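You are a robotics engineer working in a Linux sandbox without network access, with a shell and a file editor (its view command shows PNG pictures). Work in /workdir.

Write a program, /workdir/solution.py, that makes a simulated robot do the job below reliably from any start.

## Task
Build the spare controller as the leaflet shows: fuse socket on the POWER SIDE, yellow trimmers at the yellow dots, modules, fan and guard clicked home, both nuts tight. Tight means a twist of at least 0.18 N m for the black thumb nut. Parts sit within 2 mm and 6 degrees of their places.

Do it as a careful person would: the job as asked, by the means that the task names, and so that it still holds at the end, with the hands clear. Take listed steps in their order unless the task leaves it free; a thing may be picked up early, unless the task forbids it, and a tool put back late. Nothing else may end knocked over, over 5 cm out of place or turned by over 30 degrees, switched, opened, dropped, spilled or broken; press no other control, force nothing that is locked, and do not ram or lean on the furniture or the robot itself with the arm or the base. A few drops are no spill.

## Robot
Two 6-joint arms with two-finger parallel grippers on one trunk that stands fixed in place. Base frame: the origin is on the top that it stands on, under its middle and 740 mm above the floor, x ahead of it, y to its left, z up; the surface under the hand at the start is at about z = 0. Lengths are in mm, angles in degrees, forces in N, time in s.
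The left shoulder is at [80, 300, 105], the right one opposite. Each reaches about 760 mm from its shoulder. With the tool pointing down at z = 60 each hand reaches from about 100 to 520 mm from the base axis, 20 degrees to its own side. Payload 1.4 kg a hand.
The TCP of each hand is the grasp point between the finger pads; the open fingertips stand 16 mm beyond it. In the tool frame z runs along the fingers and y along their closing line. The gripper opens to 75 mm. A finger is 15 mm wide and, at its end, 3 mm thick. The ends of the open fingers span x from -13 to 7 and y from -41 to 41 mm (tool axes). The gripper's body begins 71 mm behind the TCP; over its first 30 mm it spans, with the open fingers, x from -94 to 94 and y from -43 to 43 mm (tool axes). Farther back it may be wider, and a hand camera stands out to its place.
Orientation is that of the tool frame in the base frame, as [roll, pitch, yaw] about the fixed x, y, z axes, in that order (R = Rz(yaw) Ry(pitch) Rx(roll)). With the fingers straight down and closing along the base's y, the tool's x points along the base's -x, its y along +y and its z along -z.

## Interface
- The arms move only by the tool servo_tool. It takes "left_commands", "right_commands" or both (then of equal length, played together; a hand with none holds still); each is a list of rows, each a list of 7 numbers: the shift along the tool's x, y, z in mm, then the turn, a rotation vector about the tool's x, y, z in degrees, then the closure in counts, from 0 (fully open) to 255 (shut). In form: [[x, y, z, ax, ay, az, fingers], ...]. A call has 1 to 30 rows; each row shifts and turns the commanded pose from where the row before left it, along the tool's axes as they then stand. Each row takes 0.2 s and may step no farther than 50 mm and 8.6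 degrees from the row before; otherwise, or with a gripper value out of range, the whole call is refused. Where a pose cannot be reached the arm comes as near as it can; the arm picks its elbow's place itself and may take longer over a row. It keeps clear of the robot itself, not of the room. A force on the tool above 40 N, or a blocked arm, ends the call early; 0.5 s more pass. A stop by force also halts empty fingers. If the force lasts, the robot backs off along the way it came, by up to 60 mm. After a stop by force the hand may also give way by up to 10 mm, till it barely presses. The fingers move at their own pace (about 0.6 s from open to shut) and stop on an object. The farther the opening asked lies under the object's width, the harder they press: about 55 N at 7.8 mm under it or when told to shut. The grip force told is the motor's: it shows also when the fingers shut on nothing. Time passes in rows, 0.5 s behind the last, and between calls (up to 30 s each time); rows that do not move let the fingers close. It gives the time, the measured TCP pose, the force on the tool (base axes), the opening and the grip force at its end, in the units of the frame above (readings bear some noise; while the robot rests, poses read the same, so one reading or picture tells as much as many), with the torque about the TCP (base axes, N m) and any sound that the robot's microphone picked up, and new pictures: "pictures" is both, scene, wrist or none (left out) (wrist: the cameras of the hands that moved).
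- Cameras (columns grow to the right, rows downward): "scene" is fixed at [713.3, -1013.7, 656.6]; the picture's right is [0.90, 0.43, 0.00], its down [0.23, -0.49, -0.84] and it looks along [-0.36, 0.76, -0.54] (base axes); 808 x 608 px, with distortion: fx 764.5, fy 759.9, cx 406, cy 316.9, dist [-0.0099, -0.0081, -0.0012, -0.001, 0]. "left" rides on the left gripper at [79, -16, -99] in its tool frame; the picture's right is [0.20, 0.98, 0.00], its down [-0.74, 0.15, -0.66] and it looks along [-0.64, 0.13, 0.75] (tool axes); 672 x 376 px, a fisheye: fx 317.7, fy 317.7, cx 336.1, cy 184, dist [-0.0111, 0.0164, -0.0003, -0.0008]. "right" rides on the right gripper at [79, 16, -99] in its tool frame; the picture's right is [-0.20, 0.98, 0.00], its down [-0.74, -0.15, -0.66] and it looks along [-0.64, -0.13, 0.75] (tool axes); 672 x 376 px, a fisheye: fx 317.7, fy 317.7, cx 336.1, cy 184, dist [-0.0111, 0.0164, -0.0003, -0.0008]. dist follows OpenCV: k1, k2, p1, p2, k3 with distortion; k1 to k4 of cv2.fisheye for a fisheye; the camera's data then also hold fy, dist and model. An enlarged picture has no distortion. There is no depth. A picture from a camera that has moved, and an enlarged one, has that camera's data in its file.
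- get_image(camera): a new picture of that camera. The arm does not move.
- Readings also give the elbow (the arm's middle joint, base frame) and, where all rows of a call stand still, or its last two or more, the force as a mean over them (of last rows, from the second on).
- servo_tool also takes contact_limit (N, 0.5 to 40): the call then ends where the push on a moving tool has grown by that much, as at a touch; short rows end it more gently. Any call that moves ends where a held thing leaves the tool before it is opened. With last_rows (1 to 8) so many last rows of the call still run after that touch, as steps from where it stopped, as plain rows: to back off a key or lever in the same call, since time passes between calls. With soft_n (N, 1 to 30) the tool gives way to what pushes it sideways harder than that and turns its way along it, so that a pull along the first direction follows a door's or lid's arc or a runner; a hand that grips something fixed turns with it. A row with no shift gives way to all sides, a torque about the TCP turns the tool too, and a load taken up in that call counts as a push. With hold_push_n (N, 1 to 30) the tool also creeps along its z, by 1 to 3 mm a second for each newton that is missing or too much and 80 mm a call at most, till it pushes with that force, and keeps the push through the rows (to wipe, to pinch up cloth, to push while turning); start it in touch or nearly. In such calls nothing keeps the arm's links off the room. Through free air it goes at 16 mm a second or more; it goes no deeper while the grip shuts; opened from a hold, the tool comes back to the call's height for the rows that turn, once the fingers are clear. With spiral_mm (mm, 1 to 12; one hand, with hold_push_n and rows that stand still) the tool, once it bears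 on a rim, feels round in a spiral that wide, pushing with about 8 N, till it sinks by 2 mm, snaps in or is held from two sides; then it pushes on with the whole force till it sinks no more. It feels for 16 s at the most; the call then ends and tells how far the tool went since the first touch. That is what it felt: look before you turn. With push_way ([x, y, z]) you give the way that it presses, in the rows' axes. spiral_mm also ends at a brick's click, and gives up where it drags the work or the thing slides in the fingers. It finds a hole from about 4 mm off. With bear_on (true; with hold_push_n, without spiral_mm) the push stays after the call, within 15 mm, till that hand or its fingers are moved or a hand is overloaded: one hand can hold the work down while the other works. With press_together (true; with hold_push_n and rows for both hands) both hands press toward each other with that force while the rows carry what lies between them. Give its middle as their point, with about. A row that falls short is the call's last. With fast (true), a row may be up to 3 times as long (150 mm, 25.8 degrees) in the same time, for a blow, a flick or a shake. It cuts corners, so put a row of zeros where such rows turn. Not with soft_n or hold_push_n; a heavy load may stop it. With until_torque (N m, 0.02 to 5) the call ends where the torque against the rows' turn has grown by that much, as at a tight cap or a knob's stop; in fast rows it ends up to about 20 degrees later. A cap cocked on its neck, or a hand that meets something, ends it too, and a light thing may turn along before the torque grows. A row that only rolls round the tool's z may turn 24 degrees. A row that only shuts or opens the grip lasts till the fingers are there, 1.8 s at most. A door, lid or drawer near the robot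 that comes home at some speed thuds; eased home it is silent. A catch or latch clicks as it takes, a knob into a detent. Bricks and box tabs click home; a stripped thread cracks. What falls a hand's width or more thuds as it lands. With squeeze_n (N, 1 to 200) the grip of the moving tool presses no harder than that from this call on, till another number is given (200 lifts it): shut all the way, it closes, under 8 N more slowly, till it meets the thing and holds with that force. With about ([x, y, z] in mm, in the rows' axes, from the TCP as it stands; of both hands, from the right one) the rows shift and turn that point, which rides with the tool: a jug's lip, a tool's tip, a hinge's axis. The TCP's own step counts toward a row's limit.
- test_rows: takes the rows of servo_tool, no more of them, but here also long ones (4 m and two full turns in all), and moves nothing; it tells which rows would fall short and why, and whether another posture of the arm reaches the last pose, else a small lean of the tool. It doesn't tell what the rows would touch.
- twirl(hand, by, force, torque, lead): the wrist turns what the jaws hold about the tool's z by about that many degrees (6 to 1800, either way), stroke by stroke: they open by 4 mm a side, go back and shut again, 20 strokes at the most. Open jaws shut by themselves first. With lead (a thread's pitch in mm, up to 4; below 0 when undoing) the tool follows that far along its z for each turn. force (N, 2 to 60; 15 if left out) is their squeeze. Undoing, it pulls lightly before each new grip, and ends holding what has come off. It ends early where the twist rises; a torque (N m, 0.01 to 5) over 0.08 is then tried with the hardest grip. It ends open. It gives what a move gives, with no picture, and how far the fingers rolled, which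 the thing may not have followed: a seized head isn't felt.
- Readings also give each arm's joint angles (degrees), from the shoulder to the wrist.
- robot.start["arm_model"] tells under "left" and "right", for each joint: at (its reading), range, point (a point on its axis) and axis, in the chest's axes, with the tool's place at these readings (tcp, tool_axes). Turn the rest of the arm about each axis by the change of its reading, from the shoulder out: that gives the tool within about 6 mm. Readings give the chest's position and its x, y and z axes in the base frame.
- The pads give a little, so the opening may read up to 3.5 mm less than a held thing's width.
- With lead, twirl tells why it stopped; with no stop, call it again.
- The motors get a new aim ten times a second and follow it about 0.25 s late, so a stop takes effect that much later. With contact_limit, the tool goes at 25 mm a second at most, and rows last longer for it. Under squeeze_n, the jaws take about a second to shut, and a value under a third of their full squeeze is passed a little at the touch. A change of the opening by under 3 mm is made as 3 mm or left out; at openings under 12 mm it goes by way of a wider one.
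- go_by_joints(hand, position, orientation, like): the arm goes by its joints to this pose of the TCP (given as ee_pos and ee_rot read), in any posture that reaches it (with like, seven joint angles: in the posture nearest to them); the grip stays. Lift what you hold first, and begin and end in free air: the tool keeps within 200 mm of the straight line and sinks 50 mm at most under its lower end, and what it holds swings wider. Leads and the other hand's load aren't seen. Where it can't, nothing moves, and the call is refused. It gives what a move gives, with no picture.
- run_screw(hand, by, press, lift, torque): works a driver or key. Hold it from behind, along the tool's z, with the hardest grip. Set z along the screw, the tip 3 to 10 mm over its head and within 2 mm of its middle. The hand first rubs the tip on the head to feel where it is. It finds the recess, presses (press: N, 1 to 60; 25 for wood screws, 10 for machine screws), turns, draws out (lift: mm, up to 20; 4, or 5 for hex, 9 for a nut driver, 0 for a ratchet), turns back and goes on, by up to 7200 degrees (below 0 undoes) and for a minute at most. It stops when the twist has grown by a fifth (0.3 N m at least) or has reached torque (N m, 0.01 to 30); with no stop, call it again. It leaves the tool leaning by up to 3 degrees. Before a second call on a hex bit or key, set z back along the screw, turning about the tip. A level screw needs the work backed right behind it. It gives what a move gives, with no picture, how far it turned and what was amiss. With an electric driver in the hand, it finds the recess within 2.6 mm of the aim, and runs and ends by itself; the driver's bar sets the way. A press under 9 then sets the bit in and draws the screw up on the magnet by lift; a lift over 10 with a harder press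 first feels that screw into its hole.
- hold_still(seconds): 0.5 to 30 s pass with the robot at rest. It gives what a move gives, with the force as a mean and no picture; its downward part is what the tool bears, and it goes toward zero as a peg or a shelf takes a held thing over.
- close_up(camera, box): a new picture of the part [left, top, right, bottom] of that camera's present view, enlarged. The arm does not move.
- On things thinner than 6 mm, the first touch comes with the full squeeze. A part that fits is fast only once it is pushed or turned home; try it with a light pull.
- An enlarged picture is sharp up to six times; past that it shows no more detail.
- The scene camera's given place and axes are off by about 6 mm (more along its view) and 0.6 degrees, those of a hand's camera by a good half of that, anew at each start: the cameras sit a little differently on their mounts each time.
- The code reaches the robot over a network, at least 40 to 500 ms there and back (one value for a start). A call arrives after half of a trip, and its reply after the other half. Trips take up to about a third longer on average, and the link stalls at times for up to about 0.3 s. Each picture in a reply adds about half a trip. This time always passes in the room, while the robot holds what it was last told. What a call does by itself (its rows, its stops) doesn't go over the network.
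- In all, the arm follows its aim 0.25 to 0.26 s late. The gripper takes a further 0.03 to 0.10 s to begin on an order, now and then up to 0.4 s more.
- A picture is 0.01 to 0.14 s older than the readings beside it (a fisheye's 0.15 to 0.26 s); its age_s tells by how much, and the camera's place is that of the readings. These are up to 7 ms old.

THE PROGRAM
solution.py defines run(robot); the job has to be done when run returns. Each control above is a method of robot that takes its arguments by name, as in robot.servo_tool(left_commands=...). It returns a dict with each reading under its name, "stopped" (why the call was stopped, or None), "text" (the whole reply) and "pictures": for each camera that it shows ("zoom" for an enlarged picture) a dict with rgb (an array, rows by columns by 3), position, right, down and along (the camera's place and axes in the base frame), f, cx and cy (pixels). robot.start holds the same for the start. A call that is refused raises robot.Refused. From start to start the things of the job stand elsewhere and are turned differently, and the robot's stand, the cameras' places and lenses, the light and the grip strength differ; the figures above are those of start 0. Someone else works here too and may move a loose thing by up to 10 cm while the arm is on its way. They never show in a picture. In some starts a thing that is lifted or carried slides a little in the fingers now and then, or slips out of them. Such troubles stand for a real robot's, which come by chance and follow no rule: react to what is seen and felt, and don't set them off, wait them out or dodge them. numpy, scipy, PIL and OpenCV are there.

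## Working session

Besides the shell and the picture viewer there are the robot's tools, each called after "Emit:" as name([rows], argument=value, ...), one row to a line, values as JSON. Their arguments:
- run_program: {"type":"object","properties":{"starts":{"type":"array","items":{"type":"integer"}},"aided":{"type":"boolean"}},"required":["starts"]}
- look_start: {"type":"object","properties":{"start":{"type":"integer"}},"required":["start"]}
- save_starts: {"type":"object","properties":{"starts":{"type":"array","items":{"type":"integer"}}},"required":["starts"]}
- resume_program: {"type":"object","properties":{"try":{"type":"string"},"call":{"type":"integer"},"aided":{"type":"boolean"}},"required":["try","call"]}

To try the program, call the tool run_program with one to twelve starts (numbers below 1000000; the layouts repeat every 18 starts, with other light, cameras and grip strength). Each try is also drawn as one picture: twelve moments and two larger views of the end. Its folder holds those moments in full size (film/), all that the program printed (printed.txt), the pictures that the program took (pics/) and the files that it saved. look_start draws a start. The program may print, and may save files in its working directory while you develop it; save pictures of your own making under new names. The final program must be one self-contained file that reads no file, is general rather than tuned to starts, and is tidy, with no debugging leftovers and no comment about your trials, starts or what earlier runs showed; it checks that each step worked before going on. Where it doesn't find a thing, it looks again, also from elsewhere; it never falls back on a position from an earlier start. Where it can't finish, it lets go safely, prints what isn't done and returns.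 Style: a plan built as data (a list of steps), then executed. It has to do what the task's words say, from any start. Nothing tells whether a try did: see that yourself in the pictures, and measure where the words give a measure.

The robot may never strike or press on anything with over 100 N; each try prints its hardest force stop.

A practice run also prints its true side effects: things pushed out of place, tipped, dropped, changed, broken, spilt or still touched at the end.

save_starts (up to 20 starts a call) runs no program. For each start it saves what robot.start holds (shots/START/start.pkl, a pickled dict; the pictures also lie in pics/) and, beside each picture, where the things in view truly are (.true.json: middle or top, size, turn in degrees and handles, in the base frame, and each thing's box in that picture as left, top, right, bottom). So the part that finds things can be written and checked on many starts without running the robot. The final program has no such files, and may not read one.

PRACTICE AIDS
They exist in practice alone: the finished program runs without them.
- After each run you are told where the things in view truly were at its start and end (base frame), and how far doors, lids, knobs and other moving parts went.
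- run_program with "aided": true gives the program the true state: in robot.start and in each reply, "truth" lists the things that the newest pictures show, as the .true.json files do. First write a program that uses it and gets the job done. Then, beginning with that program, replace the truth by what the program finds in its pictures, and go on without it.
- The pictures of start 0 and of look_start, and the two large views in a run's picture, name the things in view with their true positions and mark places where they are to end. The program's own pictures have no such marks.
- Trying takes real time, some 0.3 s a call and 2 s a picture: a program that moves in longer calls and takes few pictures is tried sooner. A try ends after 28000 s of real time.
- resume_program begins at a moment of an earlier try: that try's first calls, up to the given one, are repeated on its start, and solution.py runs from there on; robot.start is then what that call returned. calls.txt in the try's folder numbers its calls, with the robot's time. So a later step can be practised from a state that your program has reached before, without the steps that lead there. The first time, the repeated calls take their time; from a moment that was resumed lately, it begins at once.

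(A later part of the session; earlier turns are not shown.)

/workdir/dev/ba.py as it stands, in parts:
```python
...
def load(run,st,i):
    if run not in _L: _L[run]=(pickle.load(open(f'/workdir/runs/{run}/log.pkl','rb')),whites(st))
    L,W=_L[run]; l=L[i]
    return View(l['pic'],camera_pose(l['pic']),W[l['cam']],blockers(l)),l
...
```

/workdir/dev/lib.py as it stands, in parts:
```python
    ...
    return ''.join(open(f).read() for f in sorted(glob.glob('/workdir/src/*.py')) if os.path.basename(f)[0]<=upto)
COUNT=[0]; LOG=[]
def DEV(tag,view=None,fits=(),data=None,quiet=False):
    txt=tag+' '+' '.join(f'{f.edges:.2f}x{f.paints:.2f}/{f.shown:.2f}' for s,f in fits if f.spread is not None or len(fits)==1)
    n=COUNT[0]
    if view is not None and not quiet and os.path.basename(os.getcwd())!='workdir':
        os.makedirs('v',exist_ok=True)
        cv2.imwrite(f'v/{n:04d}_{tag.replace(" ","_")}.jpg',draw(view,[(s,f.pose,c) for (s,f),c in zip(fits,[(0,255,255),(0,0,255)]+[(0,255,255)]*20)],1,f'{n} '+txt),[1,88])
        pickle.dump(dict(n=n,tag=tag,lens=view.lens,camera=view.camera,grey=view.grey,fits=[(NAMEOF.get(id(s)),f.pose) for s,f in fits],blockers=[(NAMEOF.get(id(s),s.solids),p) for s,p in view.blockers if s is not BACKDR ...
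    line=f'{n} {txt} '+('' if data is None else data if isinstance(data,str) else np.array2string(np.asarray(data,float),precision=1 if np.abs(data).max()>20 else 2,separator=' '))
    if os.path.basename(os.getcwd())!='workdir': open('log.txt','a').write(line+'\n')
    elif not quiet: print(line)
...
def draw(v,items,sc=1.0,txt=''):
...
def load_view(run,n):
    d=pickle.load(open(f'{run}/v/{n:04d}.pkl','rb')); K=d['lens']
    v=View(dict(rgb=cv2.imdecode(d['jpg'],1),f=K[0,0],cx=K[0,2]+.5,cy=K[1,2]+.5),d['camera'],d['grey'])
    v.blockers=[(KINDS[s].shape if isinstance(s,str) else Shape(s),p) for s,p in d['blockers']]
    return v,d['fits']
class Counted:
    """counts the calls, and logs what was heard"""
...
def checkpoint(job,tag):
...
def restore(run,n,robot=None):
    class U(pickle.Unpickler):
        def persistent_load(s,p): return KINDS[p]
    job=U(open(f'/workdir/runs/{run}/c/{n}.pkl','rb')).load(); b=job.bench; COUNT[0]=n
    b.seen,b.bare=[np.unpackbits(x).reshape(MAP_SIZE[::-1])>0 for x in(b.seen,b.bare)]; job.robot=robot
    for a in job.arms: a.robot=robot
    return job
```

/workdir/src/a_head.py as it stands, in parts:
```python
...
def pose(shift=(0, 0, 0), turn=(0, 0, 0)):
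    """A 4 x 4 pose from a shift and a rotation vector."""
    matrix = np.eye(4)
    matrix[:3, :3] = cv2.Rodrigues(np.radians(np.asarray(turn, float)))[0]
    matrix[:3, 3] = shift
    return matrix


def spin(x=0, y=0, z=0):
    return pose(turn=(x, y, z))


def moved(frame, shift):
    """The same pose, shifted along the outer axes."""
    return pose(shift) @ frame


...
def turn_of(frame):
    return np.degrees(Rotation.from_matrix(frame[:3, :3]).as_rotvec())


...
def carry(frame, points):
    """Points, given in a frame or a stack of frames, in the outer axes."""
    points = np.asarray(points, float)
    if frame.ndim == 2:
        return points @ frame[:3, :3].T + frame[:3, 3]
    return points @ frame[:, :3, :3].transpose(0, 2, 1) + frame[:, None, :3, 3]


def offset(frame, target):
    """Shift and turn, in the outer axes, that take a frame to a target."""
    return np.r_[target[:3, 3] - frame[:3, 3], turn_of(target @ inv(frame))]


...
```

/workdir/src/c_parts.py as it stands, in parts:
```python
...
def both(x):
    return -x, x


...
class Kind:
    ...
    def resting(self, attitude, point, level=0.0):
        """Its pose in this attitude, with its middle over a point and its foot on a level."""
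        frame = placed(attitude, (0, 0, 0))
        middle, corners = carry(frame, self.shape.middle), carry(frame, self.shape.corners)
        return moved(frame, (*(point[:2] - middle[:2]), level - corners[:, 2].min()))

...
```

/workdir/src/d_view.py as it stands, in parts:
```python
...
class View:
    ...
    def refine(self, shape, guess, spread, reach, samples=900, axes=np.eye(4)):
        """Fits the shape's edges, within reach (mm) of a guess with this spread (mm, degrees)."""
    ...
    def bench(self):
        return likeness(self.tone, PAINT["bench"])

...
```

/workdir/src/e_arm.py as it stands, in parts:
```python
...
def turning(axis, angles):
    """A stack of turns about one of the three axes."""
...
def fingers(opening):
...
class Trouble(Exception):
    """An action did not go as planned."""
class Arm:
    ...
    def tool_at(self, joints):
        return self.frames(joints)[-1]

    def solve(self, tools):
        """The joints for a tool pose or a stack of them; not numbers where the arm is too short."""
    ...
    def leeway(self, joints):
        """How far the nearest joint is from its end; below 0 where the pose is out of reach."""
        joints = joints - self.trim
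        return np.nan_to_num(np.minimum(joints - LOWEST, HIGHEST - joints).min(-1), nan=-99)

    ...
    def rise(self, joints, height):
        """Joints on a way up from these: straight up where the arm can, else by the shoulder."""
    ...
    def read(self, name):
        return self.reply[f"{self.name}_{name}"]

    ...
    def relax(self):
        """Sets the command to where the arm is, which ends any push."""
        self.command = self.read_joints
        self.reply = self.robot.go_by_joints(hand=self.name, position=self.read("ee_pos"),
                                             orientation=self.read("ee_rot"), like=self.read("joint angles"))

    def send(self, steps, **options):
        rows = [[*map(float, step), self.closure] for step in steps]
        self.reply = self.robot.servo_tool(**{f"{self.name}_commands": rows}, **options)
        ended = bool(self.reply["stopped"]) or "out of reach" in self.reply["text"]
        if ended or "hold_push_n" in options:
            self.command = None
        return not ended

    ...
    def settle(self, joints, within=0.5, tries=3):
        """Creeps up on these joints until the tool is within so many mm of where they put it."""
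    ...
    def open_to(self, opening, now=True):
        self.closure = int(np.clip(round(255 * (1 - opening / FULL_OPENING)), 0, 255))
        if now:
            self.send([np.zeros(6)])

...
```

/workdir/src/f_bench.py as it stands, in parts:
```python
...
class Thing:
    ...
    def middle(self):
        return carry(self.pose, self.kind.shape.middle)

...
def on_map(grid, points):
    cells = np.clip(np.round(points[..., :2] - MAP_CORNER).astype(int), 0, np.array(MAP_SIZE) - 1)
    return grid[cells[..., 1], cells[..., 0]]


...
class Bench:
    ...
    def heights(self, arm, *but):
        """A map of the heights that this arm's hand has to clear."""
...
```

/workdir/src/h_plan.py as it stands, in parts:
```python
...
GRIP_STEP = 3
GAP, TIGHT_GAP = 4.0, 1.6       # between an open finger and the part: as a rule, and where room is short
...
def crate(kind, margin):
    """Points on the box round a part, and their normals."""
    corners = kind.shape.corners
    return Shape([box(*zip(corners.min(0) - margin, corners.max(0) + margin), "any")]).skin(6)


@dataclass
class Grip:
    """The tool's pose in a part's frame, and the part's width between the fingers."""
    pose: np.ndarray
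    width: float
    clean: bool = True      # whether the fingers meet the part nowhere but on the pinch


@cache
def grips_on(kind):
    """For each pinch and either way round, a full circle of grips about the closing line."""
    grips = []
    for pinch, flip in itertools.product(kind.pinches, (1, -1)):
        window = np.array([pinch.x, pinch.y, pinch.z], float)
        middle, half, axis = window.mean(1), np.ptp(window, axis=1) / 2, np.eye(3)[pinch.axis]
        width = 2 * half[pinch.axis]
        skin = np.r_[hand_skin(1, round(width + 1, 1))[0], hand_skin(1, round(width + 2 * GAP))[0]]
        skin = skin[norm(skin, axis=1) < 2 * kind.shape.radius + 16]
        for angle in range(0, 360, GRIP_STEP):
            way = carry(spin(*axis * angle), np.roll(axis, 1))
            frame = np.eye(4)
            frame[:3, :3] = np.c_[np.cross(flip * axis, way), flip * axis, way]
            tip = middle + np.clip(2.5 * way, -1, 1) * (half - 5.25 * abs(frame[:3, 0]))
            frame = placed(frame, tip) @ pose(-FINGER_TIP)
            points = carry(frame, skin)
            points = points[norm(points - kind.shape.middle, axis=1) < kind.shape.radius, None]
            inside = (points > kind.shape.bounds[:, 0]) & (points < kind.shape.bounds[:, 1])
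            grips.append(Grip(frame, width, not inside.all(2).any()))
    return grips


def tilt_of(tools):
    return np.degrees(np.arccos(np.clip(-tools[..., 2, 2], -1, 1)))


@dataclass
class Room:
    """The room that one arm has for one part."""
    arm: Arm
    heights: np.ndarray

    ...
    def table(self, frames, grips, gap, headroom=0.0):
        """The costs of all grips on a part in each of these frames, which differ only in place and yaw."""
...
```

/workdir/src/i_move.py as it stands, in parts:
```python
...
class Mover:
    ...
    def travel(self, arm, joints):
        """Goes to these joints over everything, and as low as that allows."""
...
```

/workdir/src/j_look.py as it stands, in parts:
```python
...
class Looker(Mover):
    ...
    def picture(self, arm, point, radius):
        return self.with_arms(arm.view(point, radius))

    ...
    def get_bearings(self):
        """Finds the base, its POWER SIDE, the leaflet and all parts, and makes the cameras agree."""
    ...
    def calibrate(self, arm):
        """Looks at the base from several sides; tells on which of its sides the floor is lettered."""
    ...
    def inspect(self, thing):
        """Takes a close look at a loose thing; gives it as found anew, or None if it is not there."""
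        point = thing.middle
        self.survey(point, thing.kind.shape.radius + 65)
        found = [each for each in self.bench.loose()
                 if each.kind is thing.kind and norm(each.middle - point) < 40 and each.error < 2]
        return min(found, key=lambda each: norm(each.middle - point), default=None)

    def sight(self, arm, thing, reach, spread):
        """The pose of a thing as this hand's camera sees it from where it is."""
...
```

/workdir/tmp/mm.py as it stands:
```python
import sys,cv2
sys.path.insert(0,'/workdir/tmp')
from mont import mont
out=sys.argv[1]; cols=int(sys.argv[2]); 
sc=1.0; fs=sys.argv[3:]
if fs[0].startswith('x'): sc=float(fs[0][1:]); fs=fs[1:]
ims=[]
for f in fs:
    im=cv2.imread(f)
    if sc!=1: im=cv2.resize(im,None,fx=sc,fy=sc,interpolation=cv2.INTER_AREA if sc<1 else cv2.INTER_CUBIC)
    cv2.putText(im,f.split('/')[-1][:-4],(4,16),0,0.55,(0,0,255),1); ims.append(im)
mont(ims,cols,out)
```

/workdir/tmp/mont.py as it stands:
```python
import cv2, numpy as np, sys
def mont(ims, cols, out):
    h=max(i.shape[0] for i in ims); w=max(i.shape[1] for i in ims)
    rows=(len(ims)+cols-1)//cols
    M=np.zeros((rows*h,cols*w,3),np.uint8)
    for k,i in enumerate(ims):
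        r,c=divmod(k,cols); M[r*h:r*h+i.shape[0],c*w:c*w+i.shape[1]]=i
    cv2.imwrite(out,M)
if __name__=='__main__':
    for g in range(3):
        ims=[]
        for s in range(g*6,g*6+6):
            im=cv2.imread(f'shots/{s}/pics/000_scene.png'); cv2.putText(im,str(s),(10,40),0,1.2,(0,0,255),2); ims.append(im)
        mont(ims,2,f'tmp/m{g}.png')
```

```bash
cd /workdir; python - <<'E'
def sub(f,a,b):
    s=open(f).read(); assert s.count(a)==1,(f,a); open(f,'w').write(s.replace(a,b))
f='/workdir/src/h_plan.py'
s=open(f).read(); a=s.index('@dataclass\nclass Goal')
s=s[:a]+'''@dataclass
class Goal:
    """Where a part is to go, and how it may be held on the way down to there."""
    poses: list
    headroom: float
    tilt: float

    def costs(self, room, grips, give=0.0):
        """For each of the poses and each grip."""
        costs = []
        for frame in self.poses:
            tilts = tilt_of(frame @ np.array([grip.pose for grip in grips]))
            cost = room.table(moved(frame, give * UP)[None], grips, TIGHT_GAP, self.headroom)[0]
            costs.append(np.where(tilts <= self.tilt + 2 * give, cost + 0.01 * tilts, np.inf))
        return np.array(costs)


class Route:
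    """The cheapest chain of grips and stopovers that takes a thing to its goal."""

    def __init__(self, bench, thing, goal, random, direct=True, stops=120):
        self.kind, self.start = thing.kind, thing.pose
        self.rooms = [Room(arm, bench.heights(arm, thing)) for arm in bench.arms]
        grips = grips_on(self.kind)
        extras = np.where([grip.clean for grip in grips], 1.0, np.inf) + [[0.7 * (not arm.calibrated)] for arm in bench.arms]
        self.stops = self.find_stops(bench, random, stops)
        tables = [np.stack([room.table(frames, grips, GAP) for room in self.rooms], 1) for frames in self.stops]
        picks = np.concatenate(tables) + extras
        drops = np.concatenate([self.with_leans(tables[0])] + tables[1:])
        places = np.concatenate(self.stops)[:, :2, 3]
        detours = sum(norm(places - end[:2, 3], axis=1) for end in (thing.pose, goal.poses[0])) / 2000
        values = finals = np.array([goal.costs(room, grips).min(0) for room in self.rooms])
        for _ in range(3):
            self.worth = np.minimum((picks + values).min((1, 2)), np.inf if direct else 9) + detours
            values = (drops + self.worth[:, None, None]).min(0)
            firsts, values = values, np.minimum(values, finals)
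        self.cost, values = np.inf, values if direct else firsts
        for skew, gap, extra in ((0, GAP, 0), (0, TIGHT_GAP, 0.6), (15, 6, 1), (-15, 6, 1), (30, 8, 2), (-30, 8, 2)):
            if extra < self.cost - values.min() - 1:
                turn = pose(thing.middle) @ spin(z=skew) @ pose(-thing.middle)
                totals = np.array([room.table((turn @ thing.pose)[None], grips, gap)[0] for room in self.rooms])
                totals += values + extras + extra
                arm, grip = np.unravel_index(totals.argmin(), totals.shape)
                if totals.min() < self.cost:
                    self.cost, self.room, self.gap, self.grip = totals.min(), self.rooms[arm], gap, grips[grip]
                    self.approach = inv(thing.pose) @ turn @ thing.pose @ self.grip.pose

    def find_stops(self, bench, random, count):
        """For each rest of the part, poses on bare bench."""
        taken = ~bench.bare | (np.minimum(*(room.heights for room in self.rooms)) > 0)
        space = cv2.distanceTransform(np.uint8(~taken), cv2.DIST_L2, 3)
        points = bench.one("base").middle[:2] + random.uniform(-420, 420, (60 * count, 2))
        size = np.ptp(self.kind.shape.corners, axis=0)
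        points = points[on_map(space, points) > max(size[1] / 2 + 10, 30)][:10 * count]
        stops = []
        for rest in self.kind.rests:
            frames = turning(2, random.uniform(0, 360, len(points))) @ self.kind.resting(rest, np.zeros(2))
            frames[:, :2, 3] += points
            frames = frames[~on_map(taken, carry(frames, crate(self.kind, 10)[0][::5])).any(1)]
            stops.append(frames[random.permutation(len(frames))[:count]])
        return [frames for frames in stops if len(frames)]

    def lean_cost(self, lean):
        return 0.5 * (lean / max(self.kind.lean, 1)) ** 2

    def with_leans(self, costs):
        """A part that is let go with a lean needs only the room of the grip that is so much steeper."""
        circles = costs.reshape(costs.shape[:2] + (-1, 360 // GRIP_STEP))
        steps = int(self.kind.lean // GRIP_STEP)
        return np.min([np.roll(circles, step, -1) + self.lean_cost(step * GRIP_STEP)
                       for step in range(-steps, steps + 1)], 0).reshape(costs.shape)

    def stopover(self, hold):
        """The best pose in which to let go of the part, as it is held."""
        best, choice = 20.0, self.start
        worths = np.split(self.worth, np.cumsum([len(frames) for frames in self.stops]))
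        reach = int(self.kind.lean) + 2
        for (frames, worth), turn, lean in itertools.product(
                zip(self.stops, worths), self.kind.turns, range(-reach, reach + 1)):
            frames = frames @ turn @ inv(hold) @ spin(y=lean) @ hold
            frames = placed_on(frames, self.kind)
            tools = frames @ inv(hold)
            if tilt_of(tools[0]) < 65 and abs(tools[0, 2, 1]) < 0.3:
                costs = self.room.costs(tools, self.grip.width + 2 * GAP) + worth + self.lean_cost(lean)
                if costs.min() < best:
                    best, choice = costs.min(), frames[costs.argmin()]
                    DEV("stopover", data=np.r_[lean, tilt_of(tools[0]), best, choice[2, 2]], quiet=None)
        return choice
'''
s=s.replace('''            frames = placed_on(frames, self.kind)
''','''            frames[:, 2, 3] -= carry(frames[0], self.kind.shape.corners)[:, 2].min()
''')
open(f,'w').write(s)
sub('/workdir/dev/lib.py',"    txt=tag+' '","    if quiet is None: LAST[0]=data; return\n    if tag=='set down': data=np.r_[data,LAST[0]]\n    txt=tag+' '")
sub('/workdir/dev/lib.py',"COUNT=[0];","COUNT=[0]; LAST=[0];")
E
cat > src/k_handle.py <<'E'


# ---------------------------------------------------------------- handling

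class Handler(Looker):
    """Picks parts up and sets them down."""

    def lift(self, arm, height):
        self.go(arm, arm.rise(arm.joints, height)[1:], stride=10)

    def pick(self, thing, route):
        arm, width = route.room.arm, route.grip.width
        if not arm.calibrated:
            self.calibrate(arm)
        arm.open_to(width + 2 * route.gap + 6, now=False)
        self.travel(arm, arm.rise(arm.solve(thing.pose @ route.approach), HOVER)[-1])
        seen = self.sight(arm, thing, 20, (10, 10, 6, 2, 2, 4))
        joints = arm.solve(seen @ route.approach)
        if arm.leeway(joints) < 0:
            self.bench.put(thing, seen)
            raise Trouble(f"the {thing.kind.name} is out of reach")
        arm.open_to(width + 2 * route.gap, now=False)
        path = arm.rise(joints, HOVER)
        self.go(arm, path[:1:-1], stride=12)
        arm.settle(path[2], 0.8)
        self.go(arm, path[1::-1], stride=5)
        DEV("at grip", data=np.r_[offset(arm.tool, arm.tool_at(joints)), tilt_of(arm.tool), arm.tool[2, 0]])
        arm.settle(joints, 1.0, 1)
        arm.open_to(0)
        DEV("shut", data=np.r_[arm.opening, width, offset(arm.tool, arm.tool_at(joints))])
        if not -4.5 < arm.opening - width < 2:
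            raise Trouble(f"the fingers missed the {thing.kind.name}")
        arm.held, arm.hold = thing, inv(route.grip.pose)
        self.lift(arm, HOVER)
        self.sense_hold(arm, 4)

    def sense_hold(self, arm, reach, view=None):
        """Measures how the part sits between the fingers."""
        thing, guess = arm.held, arm.tool @ arm.hold
        shape = thing.kind.shape
        view = view or self.picture(arm, carry(guess, shape.middle), shape.radius + 8)
        view.blockers = view.arms
        fit = view.refine(shape, guess, (3, 1, 3, 3, 8, 3), reach, axes=arm.tool)
        DEV("hold " + thing.kind.name, view, [(shape, fit)], np.r_[offset(arm.hold @ pose(shape.middle), inv(arm.tool) @ fit.pose @ pose(shape.middle)), arm.opening])
        if fit.score < GOOD_FIT:
            raise Trouble(f"the {thing.kind.name} has slipped")
        arm.hold = inv(arm.tool) @ fit.pose

    def touch_down(self, arm, tool):
        """Lowers the hand to a pose, and on till it lags behind."""
        for depth in range(1, 20, 3):
            target = moved(tool, -depth * UP)
            self.go(arm, [arm.solve(target)], stride=4)
            if arm.tool[2, 3] - target[2, 3] > 1.8:
                break
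        DEV("touch", data=np.r_[depth, offset(tool, arm.tool), arm.read("ft_force")])

    def let_go(self, arm, gap=GAP):
        thing, width = arm.held, arm.opening
        arm.relax()
        thing.pose, arm.held = arm.tool @ arm.hold, None
        arm.open_to(max(width + 2 * gap + 1, 13))
        self.lift(arm, HOVER)

    def set_down(self, arm, frame):
        thing, tool = arm.held, frame @ inv(arm.hold)
        DEV("set down", data=frame[:3, 3])
        self.travel(arm, arm.rise(arm.solve(tool), 16)[-1])
        self.touch_down(arm, tool)
        self.let_go(arm)
        self.bench.put(thing, thing.pose)
        thing.error = 4.0
E
cat > src/l_fit.py <<'E'


# ---------------------------------------------------------------- fitting

@dataclass
class Step:
    """One part to be fitted."""
    part: str
    host: str           # what it goes on
    seat: tuple         # its place in the host's frame
    mouth: float        # how far above its place it first meets what guides it
    headroom: float     # how far above its place it clears everything
    push: float         # the force that takes it home
    tilt: float = 6     # how far the hand may lean


PLAN = [
    Step("board", "base", (0, 0, POST_TOP), STUD_TOP - POST_TOP, 70, 8, tilt=25),
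    *[Step("driver", "board", (*socket, BOARD_TOP), 6.6, 30, 25) for socket in DRIVER_SOCKETS],
    Step("radio", "board", (*RADIO_SOCKET, BOARD_TOP), 6.6, 30, 25),
    Step("terminal block", "board", (*TERMINAL_SOCKET, BOARD_TOP), 6.6, 30, 25),
    Step("fuse", "board", (*FUSE_SOCKET, BOARD_TOP), 6.6, 30, 25),
    Step("hood", "base", (0, 0, RIM), STUD_TOP - RIM - HOOD_TOP + 3, 62, 8, tilt=25),
    Step("fan", "hood", (0, 0, HOOD_TOP), 9.7, 22, 25, tilt=10),
    Step("guard", "hood", (0, 0, HOOD_TOP + 19.2), 3, 18, 25, tilt=10),
    *[Step("nut", "hood", (x, 0, HOOD_TOP), STUD_TOP - RIM - HOOD_TOP, 30, 5, tilt=1) for x in both(STUD_X)],
]


class Fitter(Handler):

    def goal(self, step):
        seat = self.bench.one(step.host).pose @ pose(step.seat)
        return Goal([seat @ turn for turn in KINDS[step.part].turns], step.headroom, step.tilt)

    def fetch(self, step, thing, direct=True):
        """Takes a thing one stage on. Gives the arm and the seat if it is now held fit for that."""
        goal = self.goal(step)
        route = Route(self.bench, thing, goal, self.random, direct)
        if route.cost == np.inf:
            raise Trouble(f"the {thing.kind.name} cannot be taken hold of")
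        arm = route.room.arm
        DEV("route " + thing.kind.name + " " + arm.name, data=np.r_[route.cost, route.gap, route.grip.width, tilt_of(thing.pose @ route.approach), thing.middle])
        self.pick(thing, route)
        costs = goal.costs(route.room, [Grip(inv(arm.hold), route.grip.width)], give=1.5)[:, 0]
        if direct and costs.min() < np.inf:
            return arm, goal.poses[costs.argmin()]
        self.set_down(arm, route.stopover(arm.hold))
        return None, None

    def line_up(self, arm, step, seat, within=0.35):
        """Brings the held part to just over its mouth; gives the host's pose as seen from there."""
        host = self.bench.one(step.host)
        seat = inv(host.pose) @ seat

        def joints(seen, height):
            return arm.solve(seen @ moved(seat, height * UP) @ inv(arm.hold))
        self.travel(arm, joints(host.pose, step.headroom))
        for look in range(4):
            self.sense_hold(arm, 2)
            seen = self.sight(arm, host, 6, (2, 0.7))
            target = joints(seen, step.mouth + 3)
            miss = offset(arm.tool @ arm.hold, seen @ moved(seat, (step.mouth + 3) * UP))
            DEV("line up", data=miss)
            if look and norm(miss[:2]) < within:
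                break
            if not look:
                self.go(arm, [joints(seen, height) for height in np.linspace(step.headroom, step.mouth + 3, 5)], stride=8)
            arm.settle(target, 0.25)
        return seen

    def push_home(self, arm, step, seen):
        way = -seen[:3, 2] @ arm.tool[:3, :3]
        before = arm.tool
        arm.send([np.zeros(6)] * 3, hold_push_n=step.push, spiral_mm=3, push_way=way.tolist())
        DEV("pushed", data=np.r_[offset(before, arm.tool), arm.read("ft_force")])
        DEV("text", data=" | ".join(arm.reply["text"].split("chest axes")[1].split("\n")[1:]))
E
cat > solution.py <<'E'
import sys; sys.path.insert(0,'/workdir/dev')
from lib import *
def run(robot):
    job=Fitter(Counted(robot))
    job.get_bearings(); checkpoint(job,'bearings')
    step=PLAN[0]
    t=job.inspect(job.bench.one('board'))
    arm,seat=job.fetch(step,t); checkpoint(job,'board held')
    seen=job.line_up(arm,step,seat); checkpoint(job,'lined up')
    job.push_home(arm,step,seen); checkpoint(job,'pushed')
E
python -c "
import sys; sys.path.insert(0,'dev')
from lib import *"
```

```text
(no output)
```

Emit:
run_program(starts=[11])

```text
start 11: the program ran to its end; ended at 115 s after 51 calls; force stops 0; side effects: wc board is still touched; picture: runs/015_start11/film.png
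truly, at the start (base frame, mm): circuit board middle [138.0, 111.0, 10.0], turned 88.0 degrees; blue hood middle [385.0, 349.0, 23.0], turned -83.0 degrees; motor driver middle [463.0, -218.0, 8.0], turned -82.0 degrees; motor driver middle [234.0, -72.0, 8.0], turned 163.0 degrees; motor driver middle [149.0, -6.0, 8.0], turned -174.0 degrees; motor driver middle [460.0, -285.0, 8.0], turned 175.0 degrees; motor driver middle [103.0, -56.0, 8.0], turned -154.0 degrees; red fuse middle [361.0, -64.0, 4.0], turned 137.0 degrees; terminal block middle [475.0, -39.0, 7.0], turned -132.0 degrees; radio module middle [155.0, -110.0, 8.0], turned 161.0 degrees; black fan middle [436.0, -109.0, 10.0], turned 170.0 degrees; white fan guard middle [382.0, -337.0, 5.0], turned 111.0 degrees; black thumb nut middle [418.0, 102.0, 8.0], turned -90.0 degrees; black thumb nut middle [451.0, 23.0, 8.0], turned 155.0 degrees; t-shaped letter middle [345.0, -455.0, 9.0], turned 175.0 degrees; l-shaped letter middle [260.0, -455.0, 9.0], turned 80.0 degrees
truly, at the end (base frame, mm): circuit board middle [299.0, 49.0, 77.0], turned -91.0 degrees; blue hood middle [385.0, 349.0, 23.0], turned -83.0 degrees; motor driver middle [463.0, -218.0, 8.0], turned -82.0 degrees; motor driver middle [234.0, -72.0, 8.0], turned 163.0 degrees; motor driver middle [149.0, -6.0, 8.0], turned -174.0 degrees; motor driver middle [460.0, -285.0, 8.0], turned 175.0 degrees; motor driver middle [103.0, -56.0, 8.0], turned -154.0 degrees; red fuse middle [361.0, -64.0, 4.0], turned 137.0 degrees; terminal block middle [475.0, -39.0, 7.0], turned -132.0 degrees; radio module middle [155.0, -110.0, 8.0], turned 161.0 degrees; black fan middle [436.0, -109.0, 10.0], turned 170.0 degrees; white fan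 guard middle [382.0, -337.0, 5.0], turned 111.0 degrees; black thumb nut middle [418.0, 102.0, 8.0], turned -90.0 degrees; black thumb nut middle [451.0, 23.0, 8.0], turned 155.0 degrees; leaflet middle [614.0, 50.0, 133.0], turned -90.0 degrees
```

```bash
cd /workdir; R=runs/015_start11; sed -n '/CHECKPOINT bearings/,$p' $R/log.txt; tail -22 $R/replies.txt | cut -c1-400; ls $R/v/*.jpg | tail -12 | tr '\n' ' '; python tmp/mm.py tmp/a.png 3 x0.75 $(ls $R/v/*.jpg | tail -n +6 | head -9)
```

```text
24 CHECKPOINT bearings  
26 spot board 0.95x0.80/1.00 [131.4 108.3   7.5   0. ]
26 spot driver 0.96x0.87/1.00 [144.6  -9.1   7.9  -3.7]
26 spot driver 0.82x0.83/1.00 [230.8 -75.    7.9  -4.5]
26 survey  [128.1 107.9  18.2]
26 route board left  [  1.    4.   30.    0.6 131.4 108.3   7.5]
28 sight board 0.94x0.79/0.93 [ 0.26  3.18  1.82 -0.15 -1.   -0.31]
33 at grip  [ 0.05 -0.53  0.15 -0.32 -0.01 -0.28  0.42  0.01]
34 shut  [29.4 30.  -0.2 -0.4  0.5 -0.2  0.1 -0.3]
36 hold board 0.86x0.71/0.83 [-1.1 -0.7 -0.7 -0.2  0.1  0.2 29.4]
36 CHECKPOINT board held  
38 hold board 0.88x0.75/0.83 [ 0.5  1.1  0.3 -0.2  0.   0.1 29.4]
39 sight base 0.63x0.97/0.54 [ 3.64  0.85 -0.14 -0.02 -0.38  0.36]
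39 line up  [  2.38   2.22 -13.44   0.16  -0.18   0.94]
44 hold board 0.89x0.75/0.83 [-0.4 -0.4 -0.2  0.1 -0.1 -0.1 29.4]
45 sight base 0.65x0.97/0.54 [ 3.12 -0.11  0.25 -0.08 -0.21  0.25]
45 line up  [-1.26 -0.15  0.68 -0.12  0.25 -0.24]
49 hold board 0.90x0.75/0.83 [-0.  -0.4  0.3 -0.   0.   0.  29.4]
50 sight base 0.65x0.95/0.54 [ 2.45 -0.25  0.27 -0.04 -0.23  0.1 ]
50 line up  [-0.18 -0.01 -0.53 -0.08 -0.11 -0.07]
50 CHECKPOINT lined up  
51 pushed  [ 2.46 -0.16 -4.21 -0.21 -1.   -0.52 -2.    1.4   5.7 ]
51 text  
51 CHECKPOINT pushed  
left_ee_pos: [292.1, 44.1, 85.6]
left_ee_rot: [-179.4, 2.8, 179.7]
left_ft_force: [-2.0, 1.4, 5.7]
left_mean force: [0.08, -0.31, 7.83]
left_moment: [0.03, -0.01, -0.03]
left_gripper_width: 29.4
left_finger_force: 56.6
left_joint angles: [43.5, 21.2, 0.0, 87.9, 68.5, 91.5, 43.2]
left_elbow: [143.9, 221.0, 350.9]
right_ee_pos: [-158.6, -514.5, 344.6]
right_ee_rot: [179.8, 40.0, 44.7]
right_ft_force: [0.8, 0.3, -0.3]
right_mean force: [0.13, 0.0, -0.09]
right_moment: [0.01, -0.02, -0.01]
right_gripper_width: 75.0
right_finger_force: 0.0
right_joint angles: [-135.8, -0.7, 0.0, 56.3, 84.3, 89.5, -0.4]
right_elbow: [48.0, -312.0, 369.0]
left joints allow a turn about the tool's z of: [170.0, -70.0]
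the left tool went since the first touch: [-0.6, 0.6, -0.3]
chest position: [-0.1, 0.0, 105.1]
chest axes: [[1.0, 0.0, 0.0001], [0.0, 1.0, 0.0], [-0.0001, 0.0, 1.0]]
runs/015_start11/v/0020_calibrate.jpg runs/015_start11/v/0022_calibrate.jpg runs/015_start11/v/0024_calibrate.jpg runs/015_start11/v/0026_survey.jpg runs/015_start11/v/0028_sight_board.jpg runs/015_start11/v/0036_hold_board.jpg runs/015_start11/v/0038_hold_board.jpg runs/015_start11/v/0039_sight_base.jpg runs/015_start11/v/0044_hold_board.jpg runs/015_start11/v/0045_sight_base.jpg runs/015_start11/v/0049_hold_board.jpg runs/015_start11/v/0050_sight_base.jpg 
```

View /workdir/tmp/a.png

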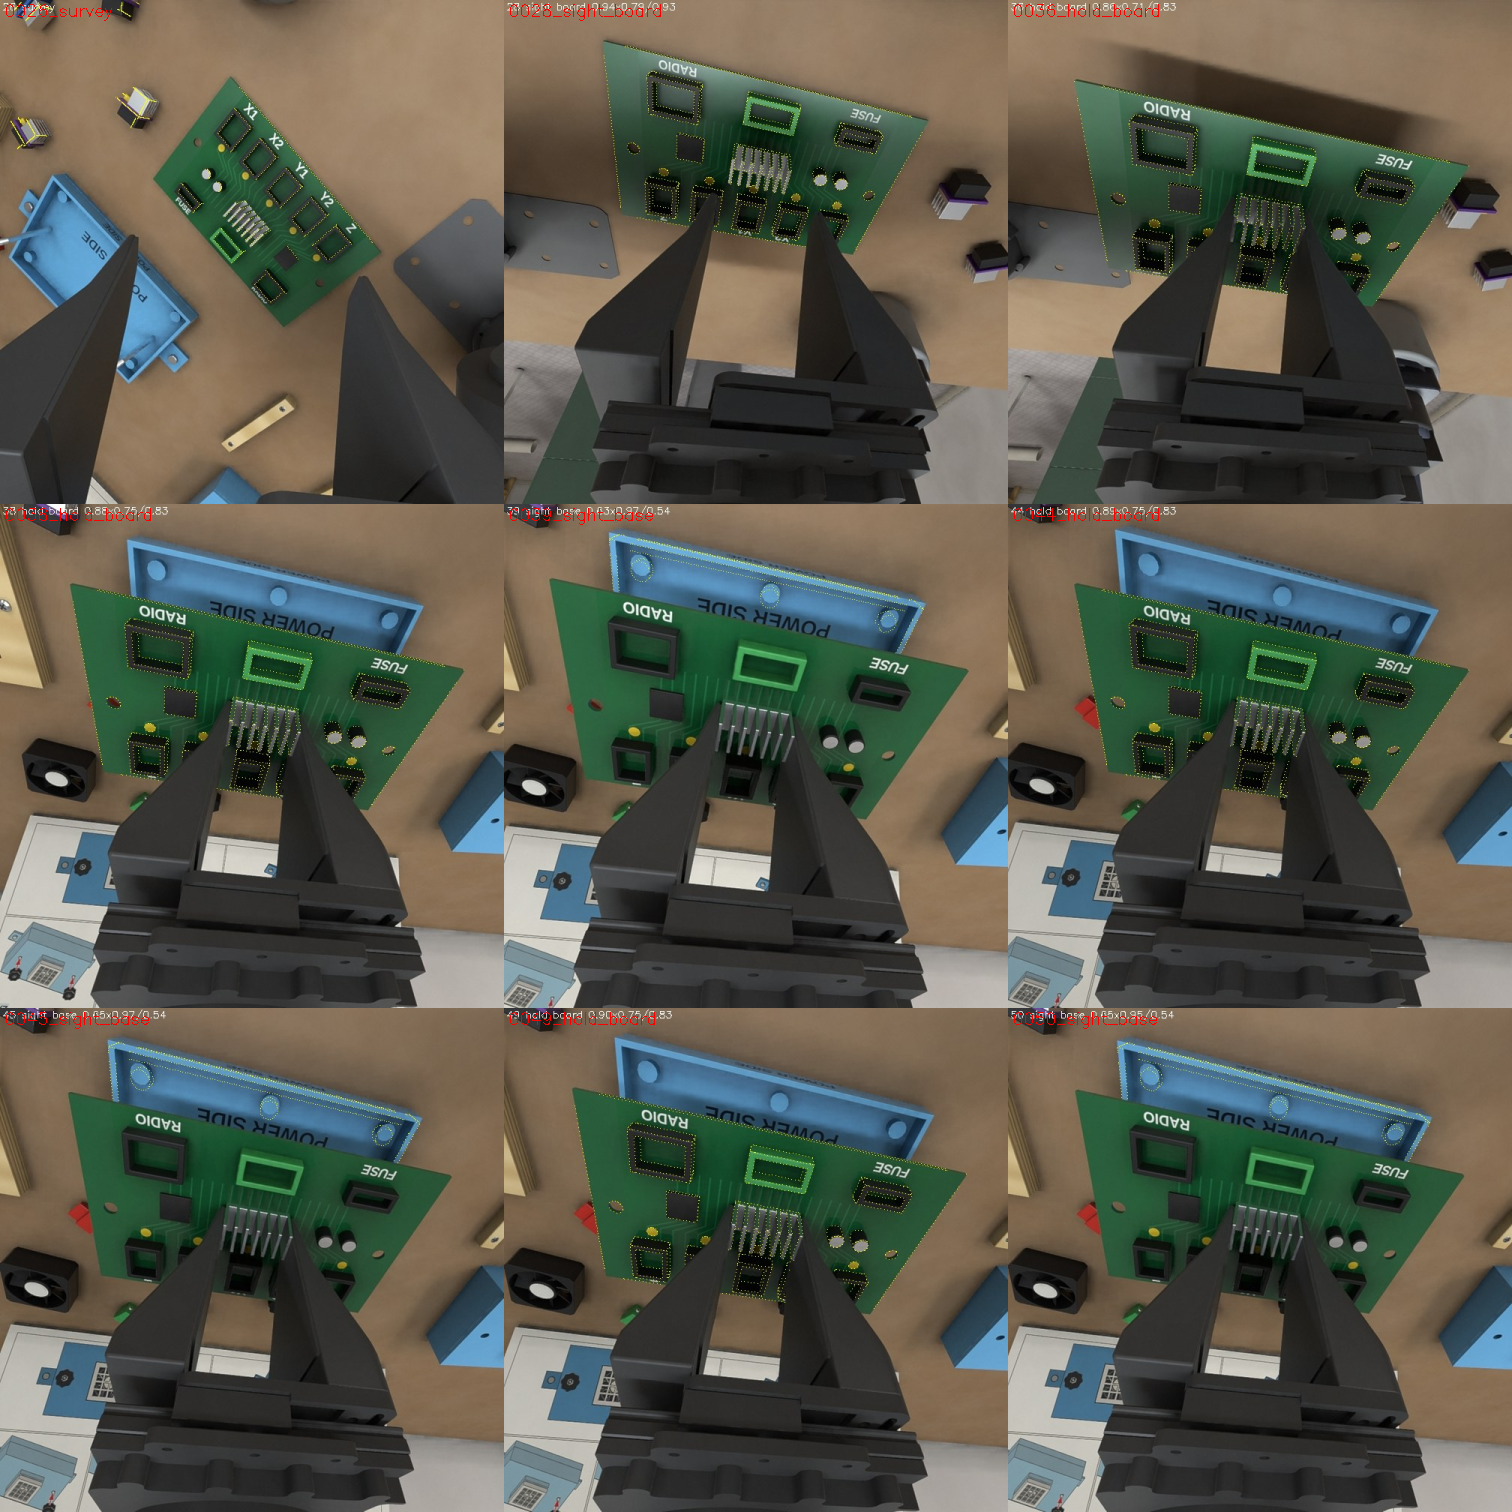

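```bash
cd /workdir; R=runs/015_start11; tail -18 $R/calls.txt | cut -c1-150; grep -E "^---|left_ee" $R/replies.txt | sed -n '/--- 37/,$p' | cut -c1-60 | paste -s | sed 's/---/\n/g; s/left_ee_//g'; ls $R/pics | tail -4; cat $R/pics/$(ls $R/pics | grep json | tail -1); python - <<'E'
import sys; sys.path.insert(0,'dev')
from lib import *
v,f=load_view('runs/015_start11',50)
im=draw(v,[(BASE,f[0][1],(0,255,255))],3); cv2.imwrite('tmp/a.png',im[60:960,380:1900])
E
```

```text
34 80.7 s servo_tool
35 82.5 s servo_tool
36 82.6 s close_up
37 88.0 s servo_tool
38 88.0 s close_up
39 88.2 s close_up
40 90.1 s servo_tool
41 91.0 s servo_tool
42 92.0 s servo_tool
43 93.2 s servo_tool
44 93.2 s close_up
45 93.4 s close_up
46 94.7 s servo_tool
47 95.5 s servo_tool
48 96.2 s servo_tool
49 96.3 s close_up
50 96.5 s close_up
51 114.6 s servo_tool

 37 servo_tool {'left_commands': 23}	pos: [288.4, 42.6, 102.2]	rot: [-179.3, 1.9, 179.5]	
 38 close_up {'camera': 'left', 'box': [137, 0, 521, 376]	
 39 close_up {'camera': 'left', 'box': [151, 0, 521, 370]	
 40 servo_tool {'left_commands': 5}	pos: [291.6, 44.1, 89.6]	rot: [-179.2, 2.4, -179.6]	
 41 servo_tool {'left_commands': 2}	pos: [291.2, 44.7, 88.2]	rot: [-179.6, 2.3, -179.3]	
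 42 servo_tool {'left_commands': 2}	pos: [290.3, 45.5, 87.4]	rot: [-179.8, 1.8, -179.7]	
 43 servo_tool {'left_commands': 3}	pos: [291.3, 44.2, 88.2]	rot: [-179.6, 2.1, -179.5]	
 44 close_up {'camera': 'left', 'box': [139, 0, 523, 376]	
 45 close_up {'camera': 'left', 'box': [137, 0, 529, 376]	
 46 servo_tool {'left_commands': 2}	pos: [290.4, 44.0, 88.8]	rot: [-179.4, 1.9, -179.5]	
 47 servo_tool {'left_commands': 1}	pos: [290.6, 44.1, 88.7]	rot: [-179.4, 1.9, -179.5]	
 48 servo_tool {'left_commands': 1}	pos: [289.6, 44.3, 89.7]	rot: [-179.6, 1.8, -179.8]	
 49 close_up {'camera': 'left', 'box': [138, 0, 522, 376]	
 50 close_up {'camera': 'left', 'box': [138, 0, 526, 376]	
 51 servo_tool {'left_commands': 3, 'hold_push_n': 8, 'sp	pos: [292.1, 44.1, 85.6]	rot: [-179.4, 2.8, 179.7]
059_zoom.json
059_zoom.png
060_zoom.json
060_zoom.png
{"position": [207.8, 28.4, 185.7], "right": [-0.2046, 0.9788, -0.0121], "down": [0.7177, 0.1584, 0.678], "along": [0.6656, 0.1301, -0.7349], "f": 407.8, "cx": 345.5, "cy": 326.7, "age_s": 0.218}
```

View /workdir/tmp/a.png

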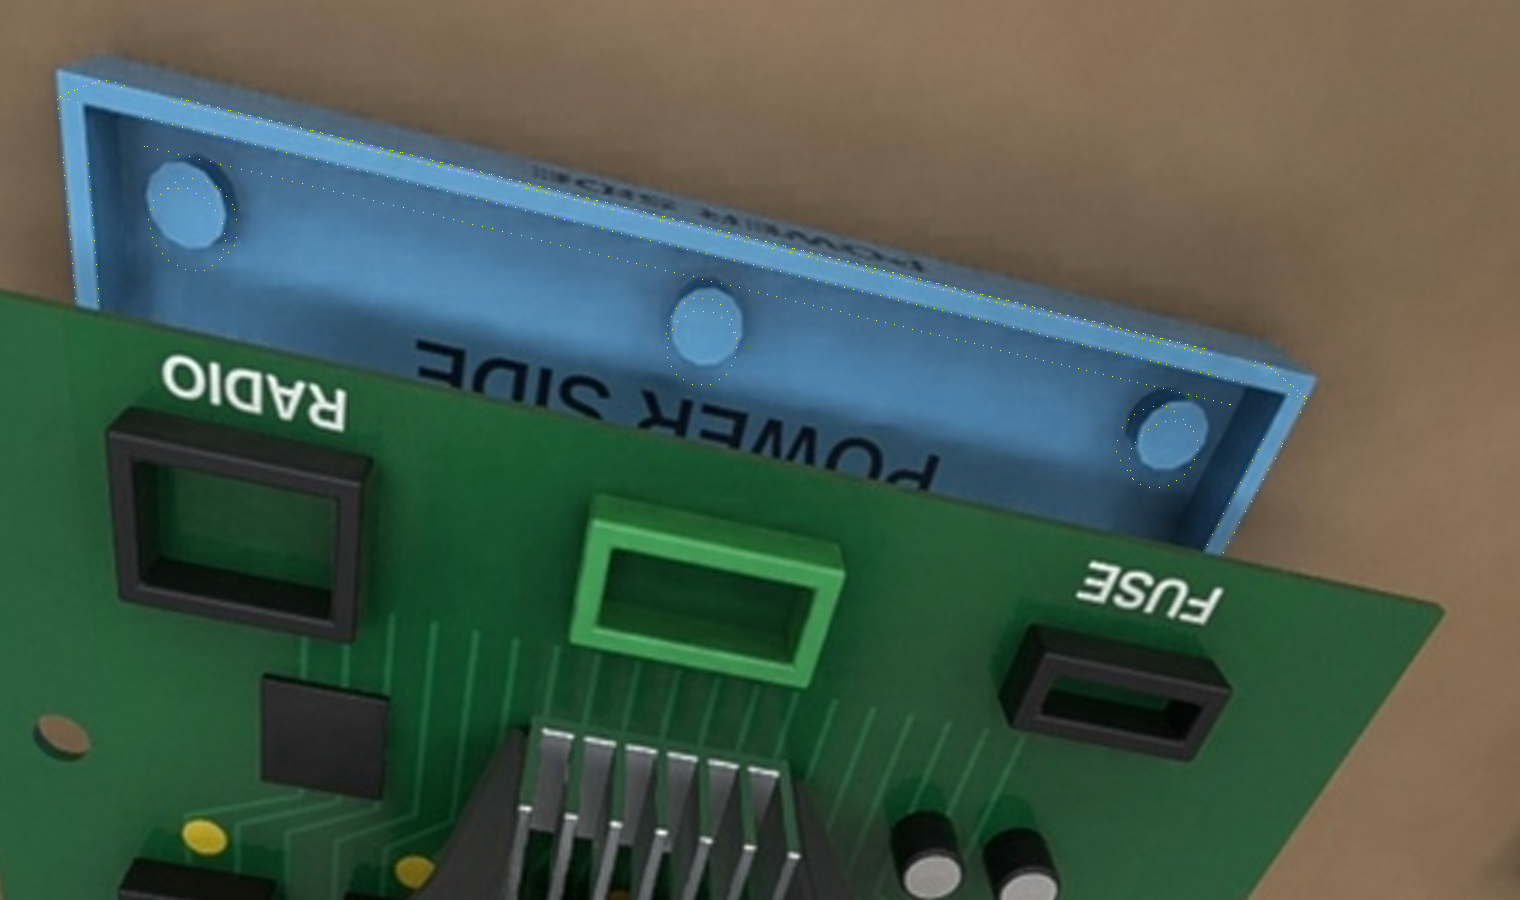

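```bash
cd /workdir; cat > solution.py <<'E'
import sys; sys.path.insert(0,'/workdir/dev')
from lib import *
def run(robot):
    job=restore('015_start11',50,Counted(robot)); arm=job.arms[0]
    job.lift(arm,12); L=[]
    def cmd(c):
        t=arm.tool_at(np.array([arm.command,c])); st=inv(t[0])@t[1]; arm.command=c
        arm.send([np.r_[st[:3,3],turn_of(st)]]); a=arm.read_joints
        arm.reply=robot.hold_still(seconds=0.5); b=arm.read_joints
        L.append((c,a,b))
    c0=arm.command.copy(); F=FRICTION
    for k in list(range(0,10))+list(range(10,-10,-1))+list(range(-10,1)): cmd(c0+F*k*.22)
    rng=np.random.default_rng(0)
    for k in range(30): cmd(c0+F*rng.uniform(-2.5,2.5,6))
    pickle.dump(L,open('L.pkl','wb'))
E
cat > tmp/c2.py <<'E'
import sys; sys.path.insert(0,'dev')
from lib import *
job=restore('015_start11',50); B=job.bench.one('base').pose
for n in (39,45,50):
    v,f=load_view('runs/015_start11',n)
    for reach in (1,2.5,6):
        g=v.refine(BASE,B,(2,.7),reach); print(n,reach,'%.2f %.2f'%(g.edges,g.paints),offset(B,g.pose),np.sqrt(np.diag(g.spread)))
E
python tmp/c2.py
```

```text
39 1 0.81 0.93 [ 0.68  0.82 -0.23 -0.02 -0.29  0.34] [0.22 0.46 0.52 0.58 0.43 0.14]
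39 2.5 0.82 0.93 [ 0.69  0.82 -0.22 -0.02 -0.3   0.35] [0.23 0.46 0.52 0.58 0.43 0.13]
39 6 0.81 0.93 [ 0.68  0.82 -0.22 -0.02 -0.29  0.35] [0.22 0.46 0.52 0.58 0.43 0.13]
45 1 0.86 0.93 [ 0.24 -0.15  0.22 -0.07 -0.28  0.24] [0.22 0.47 0.51 0.57 0.43 0.13]
45 2.5 0.87 0.93 [ 0.24 -0.15  0.22 -0.07 -0.28  0.24] [0.22 0.47 0.51 0.57 0.43 0.13]
45 6 0.65 0.96 [ 3.12 -0.12  0.26 -0.06 -0.21  0.25] [0.26 0.53 0.55 0.62 0.48 0.14]
50 1 0.86 0.92 [-0.46 -0.26  0.18 -0.03 -0.22  0.11] [0.22 0.47 0.51 0.57 0.43 0.13]
50 2.5 0.86 0.92 [-0.46 -0.26  0.18 -0.03 -0.22  0.11] [0.22 0.47 0.51 0.57 0.43 0.13]
50 6 0.65 0.95 [ 2.44 -0.24  0.25 -0.05 -0.19  0.1 ] [0.27 0.55 0.58 0.65 0.48 0.15]
```

Emit:
resume_program(try="015_start11", call=50)

```text
start 11: the program ran to its end; ended at 228 s after 143 calls; force stops 0; side effects: wc board is still touched; picture: runs/016_start11/film.png
truly, at the start (base frame, mm): circuit board middle [138.0, 111.0, 10.0], turned 88.0 degrees; blue hood middle [385.0, 349.0, 23.0], turned -83.0 degrees; motor driver middle [463.0, -218.0, 8.0], turned -82.0 degrees; motor driver middle [234.0, -72.0, 8.0], turned 163.0 degrees; motor driver middle [149.0, -6.0, 8.0], turned -174.0 degrees; motor driver middle [460.0, -285.0, 8.0], turned 175.0 degrees; motor driver middle [103.0, -56.0, 8.0], turned -154.0 degrees; red fuse middle [361.0, -64.0, 4.0], turned 137.0 degrees; terminal block middle [475.0, -39.0, 7.0], turned -132.0 degrees; radio module middle [155.0, -110.0, 8.0], turned 161.0 degrees; black fan middle [436.0, -109.0, 10.0], turned 170.0 degrees; white fan guard middle [382.0, -337.0, 5.0], turned 111.0 degrees; black thumb nut middle [418.0, 102.0, 8.0], turned -90.0 degrees; black thumb nut middle [451.0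, 23.0, 8.0], turned 155.0 degrees; t-shaped letter middle [345.0, -455.0, 9.0], turned 175.0 degrees; l-shaped letter middle [260.0, -455.0, 9.0], turned 80.0 degrees
truly, at the end (base frame, mm): circuit board middle [297.0, 49.0, 92.0], turned -90.0 degrees; blue hood middle [385.0, 349.0, 23.0], turned -83.0 degrees; motor driver middle [463.0, -218.0, 8.0], turned -82.0 degrees; motor driver middle [234.0, -72.0, 8.0], turned 163.0 degrees; motor driver middle [149.0, -6.0, 8.0], turned -174.0 degrees; motor driver middle [460.0, -285.0, 8.0], turned 175.0 degrees; motor driver middle [103.0, -56.0, 8.0], turned -154.0 degrees; red fuse middle [361.0, -64.0, 4.0], turned 137.0 degrees; terminal block middle [475.0, -39.0, 7.0], turned -132.0 degrees; radio module middle [155.0, -110.0, 8.0], turned 161.0 degrees; black fan middle [436.0, -109.0, 10.0], turned 170.0 degrees; white fan guard middle [382.0, -337.0, 5.0], turned 111.0 degrees; black thumb nut middle [418.0, 102.0, 8.0], turned -90.0 degrees; black thumb nut middle [451.0, 23.0, 8.0], turned 155.0 degrees; leaflet middle [614.0, 50.0, 133.0], turned -90.0 degrees
```

```bash
cd /workdir; cat > tmp/plotL.py <<'E'
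import pickle,numpy as np,cv2,sys
L=pickle.load(open(sys.argv[1],'rb')); C,A,B=[np.array(x) for x in zip(*L)]; c0=C[0]
im=np.full((6*150,1500,3),255,np.uint8)
for j in range(6):
    s=60/np.abs(C[:,j]-c0[j]).max()
    for X,col in((C,(0,0,0)),(A,(0,0,255)),(B,(255,0,0))):
        p=np.c_[20+np.arange(len(X))*1460/len(X),75+150*j-(X[:,j]-c0[j])*s].astype(np.int32); cv2.polylines(im,[p],False,col,1,cv2.LINE_AA)
        for q in p: cv2.circle(im,tuple(map(int,q)),2,col,-1)
    cv2.putText(im,'j%d +-%.2f'%(j,60/s),(5,15+150*j),0,.5,(0,120,0),1)
cv2.imwrite('/workdir/tmp/a.png',im)
E
python tmp/plotL.py runs/016_start11/L.pkl
```

```text
(no output)
```

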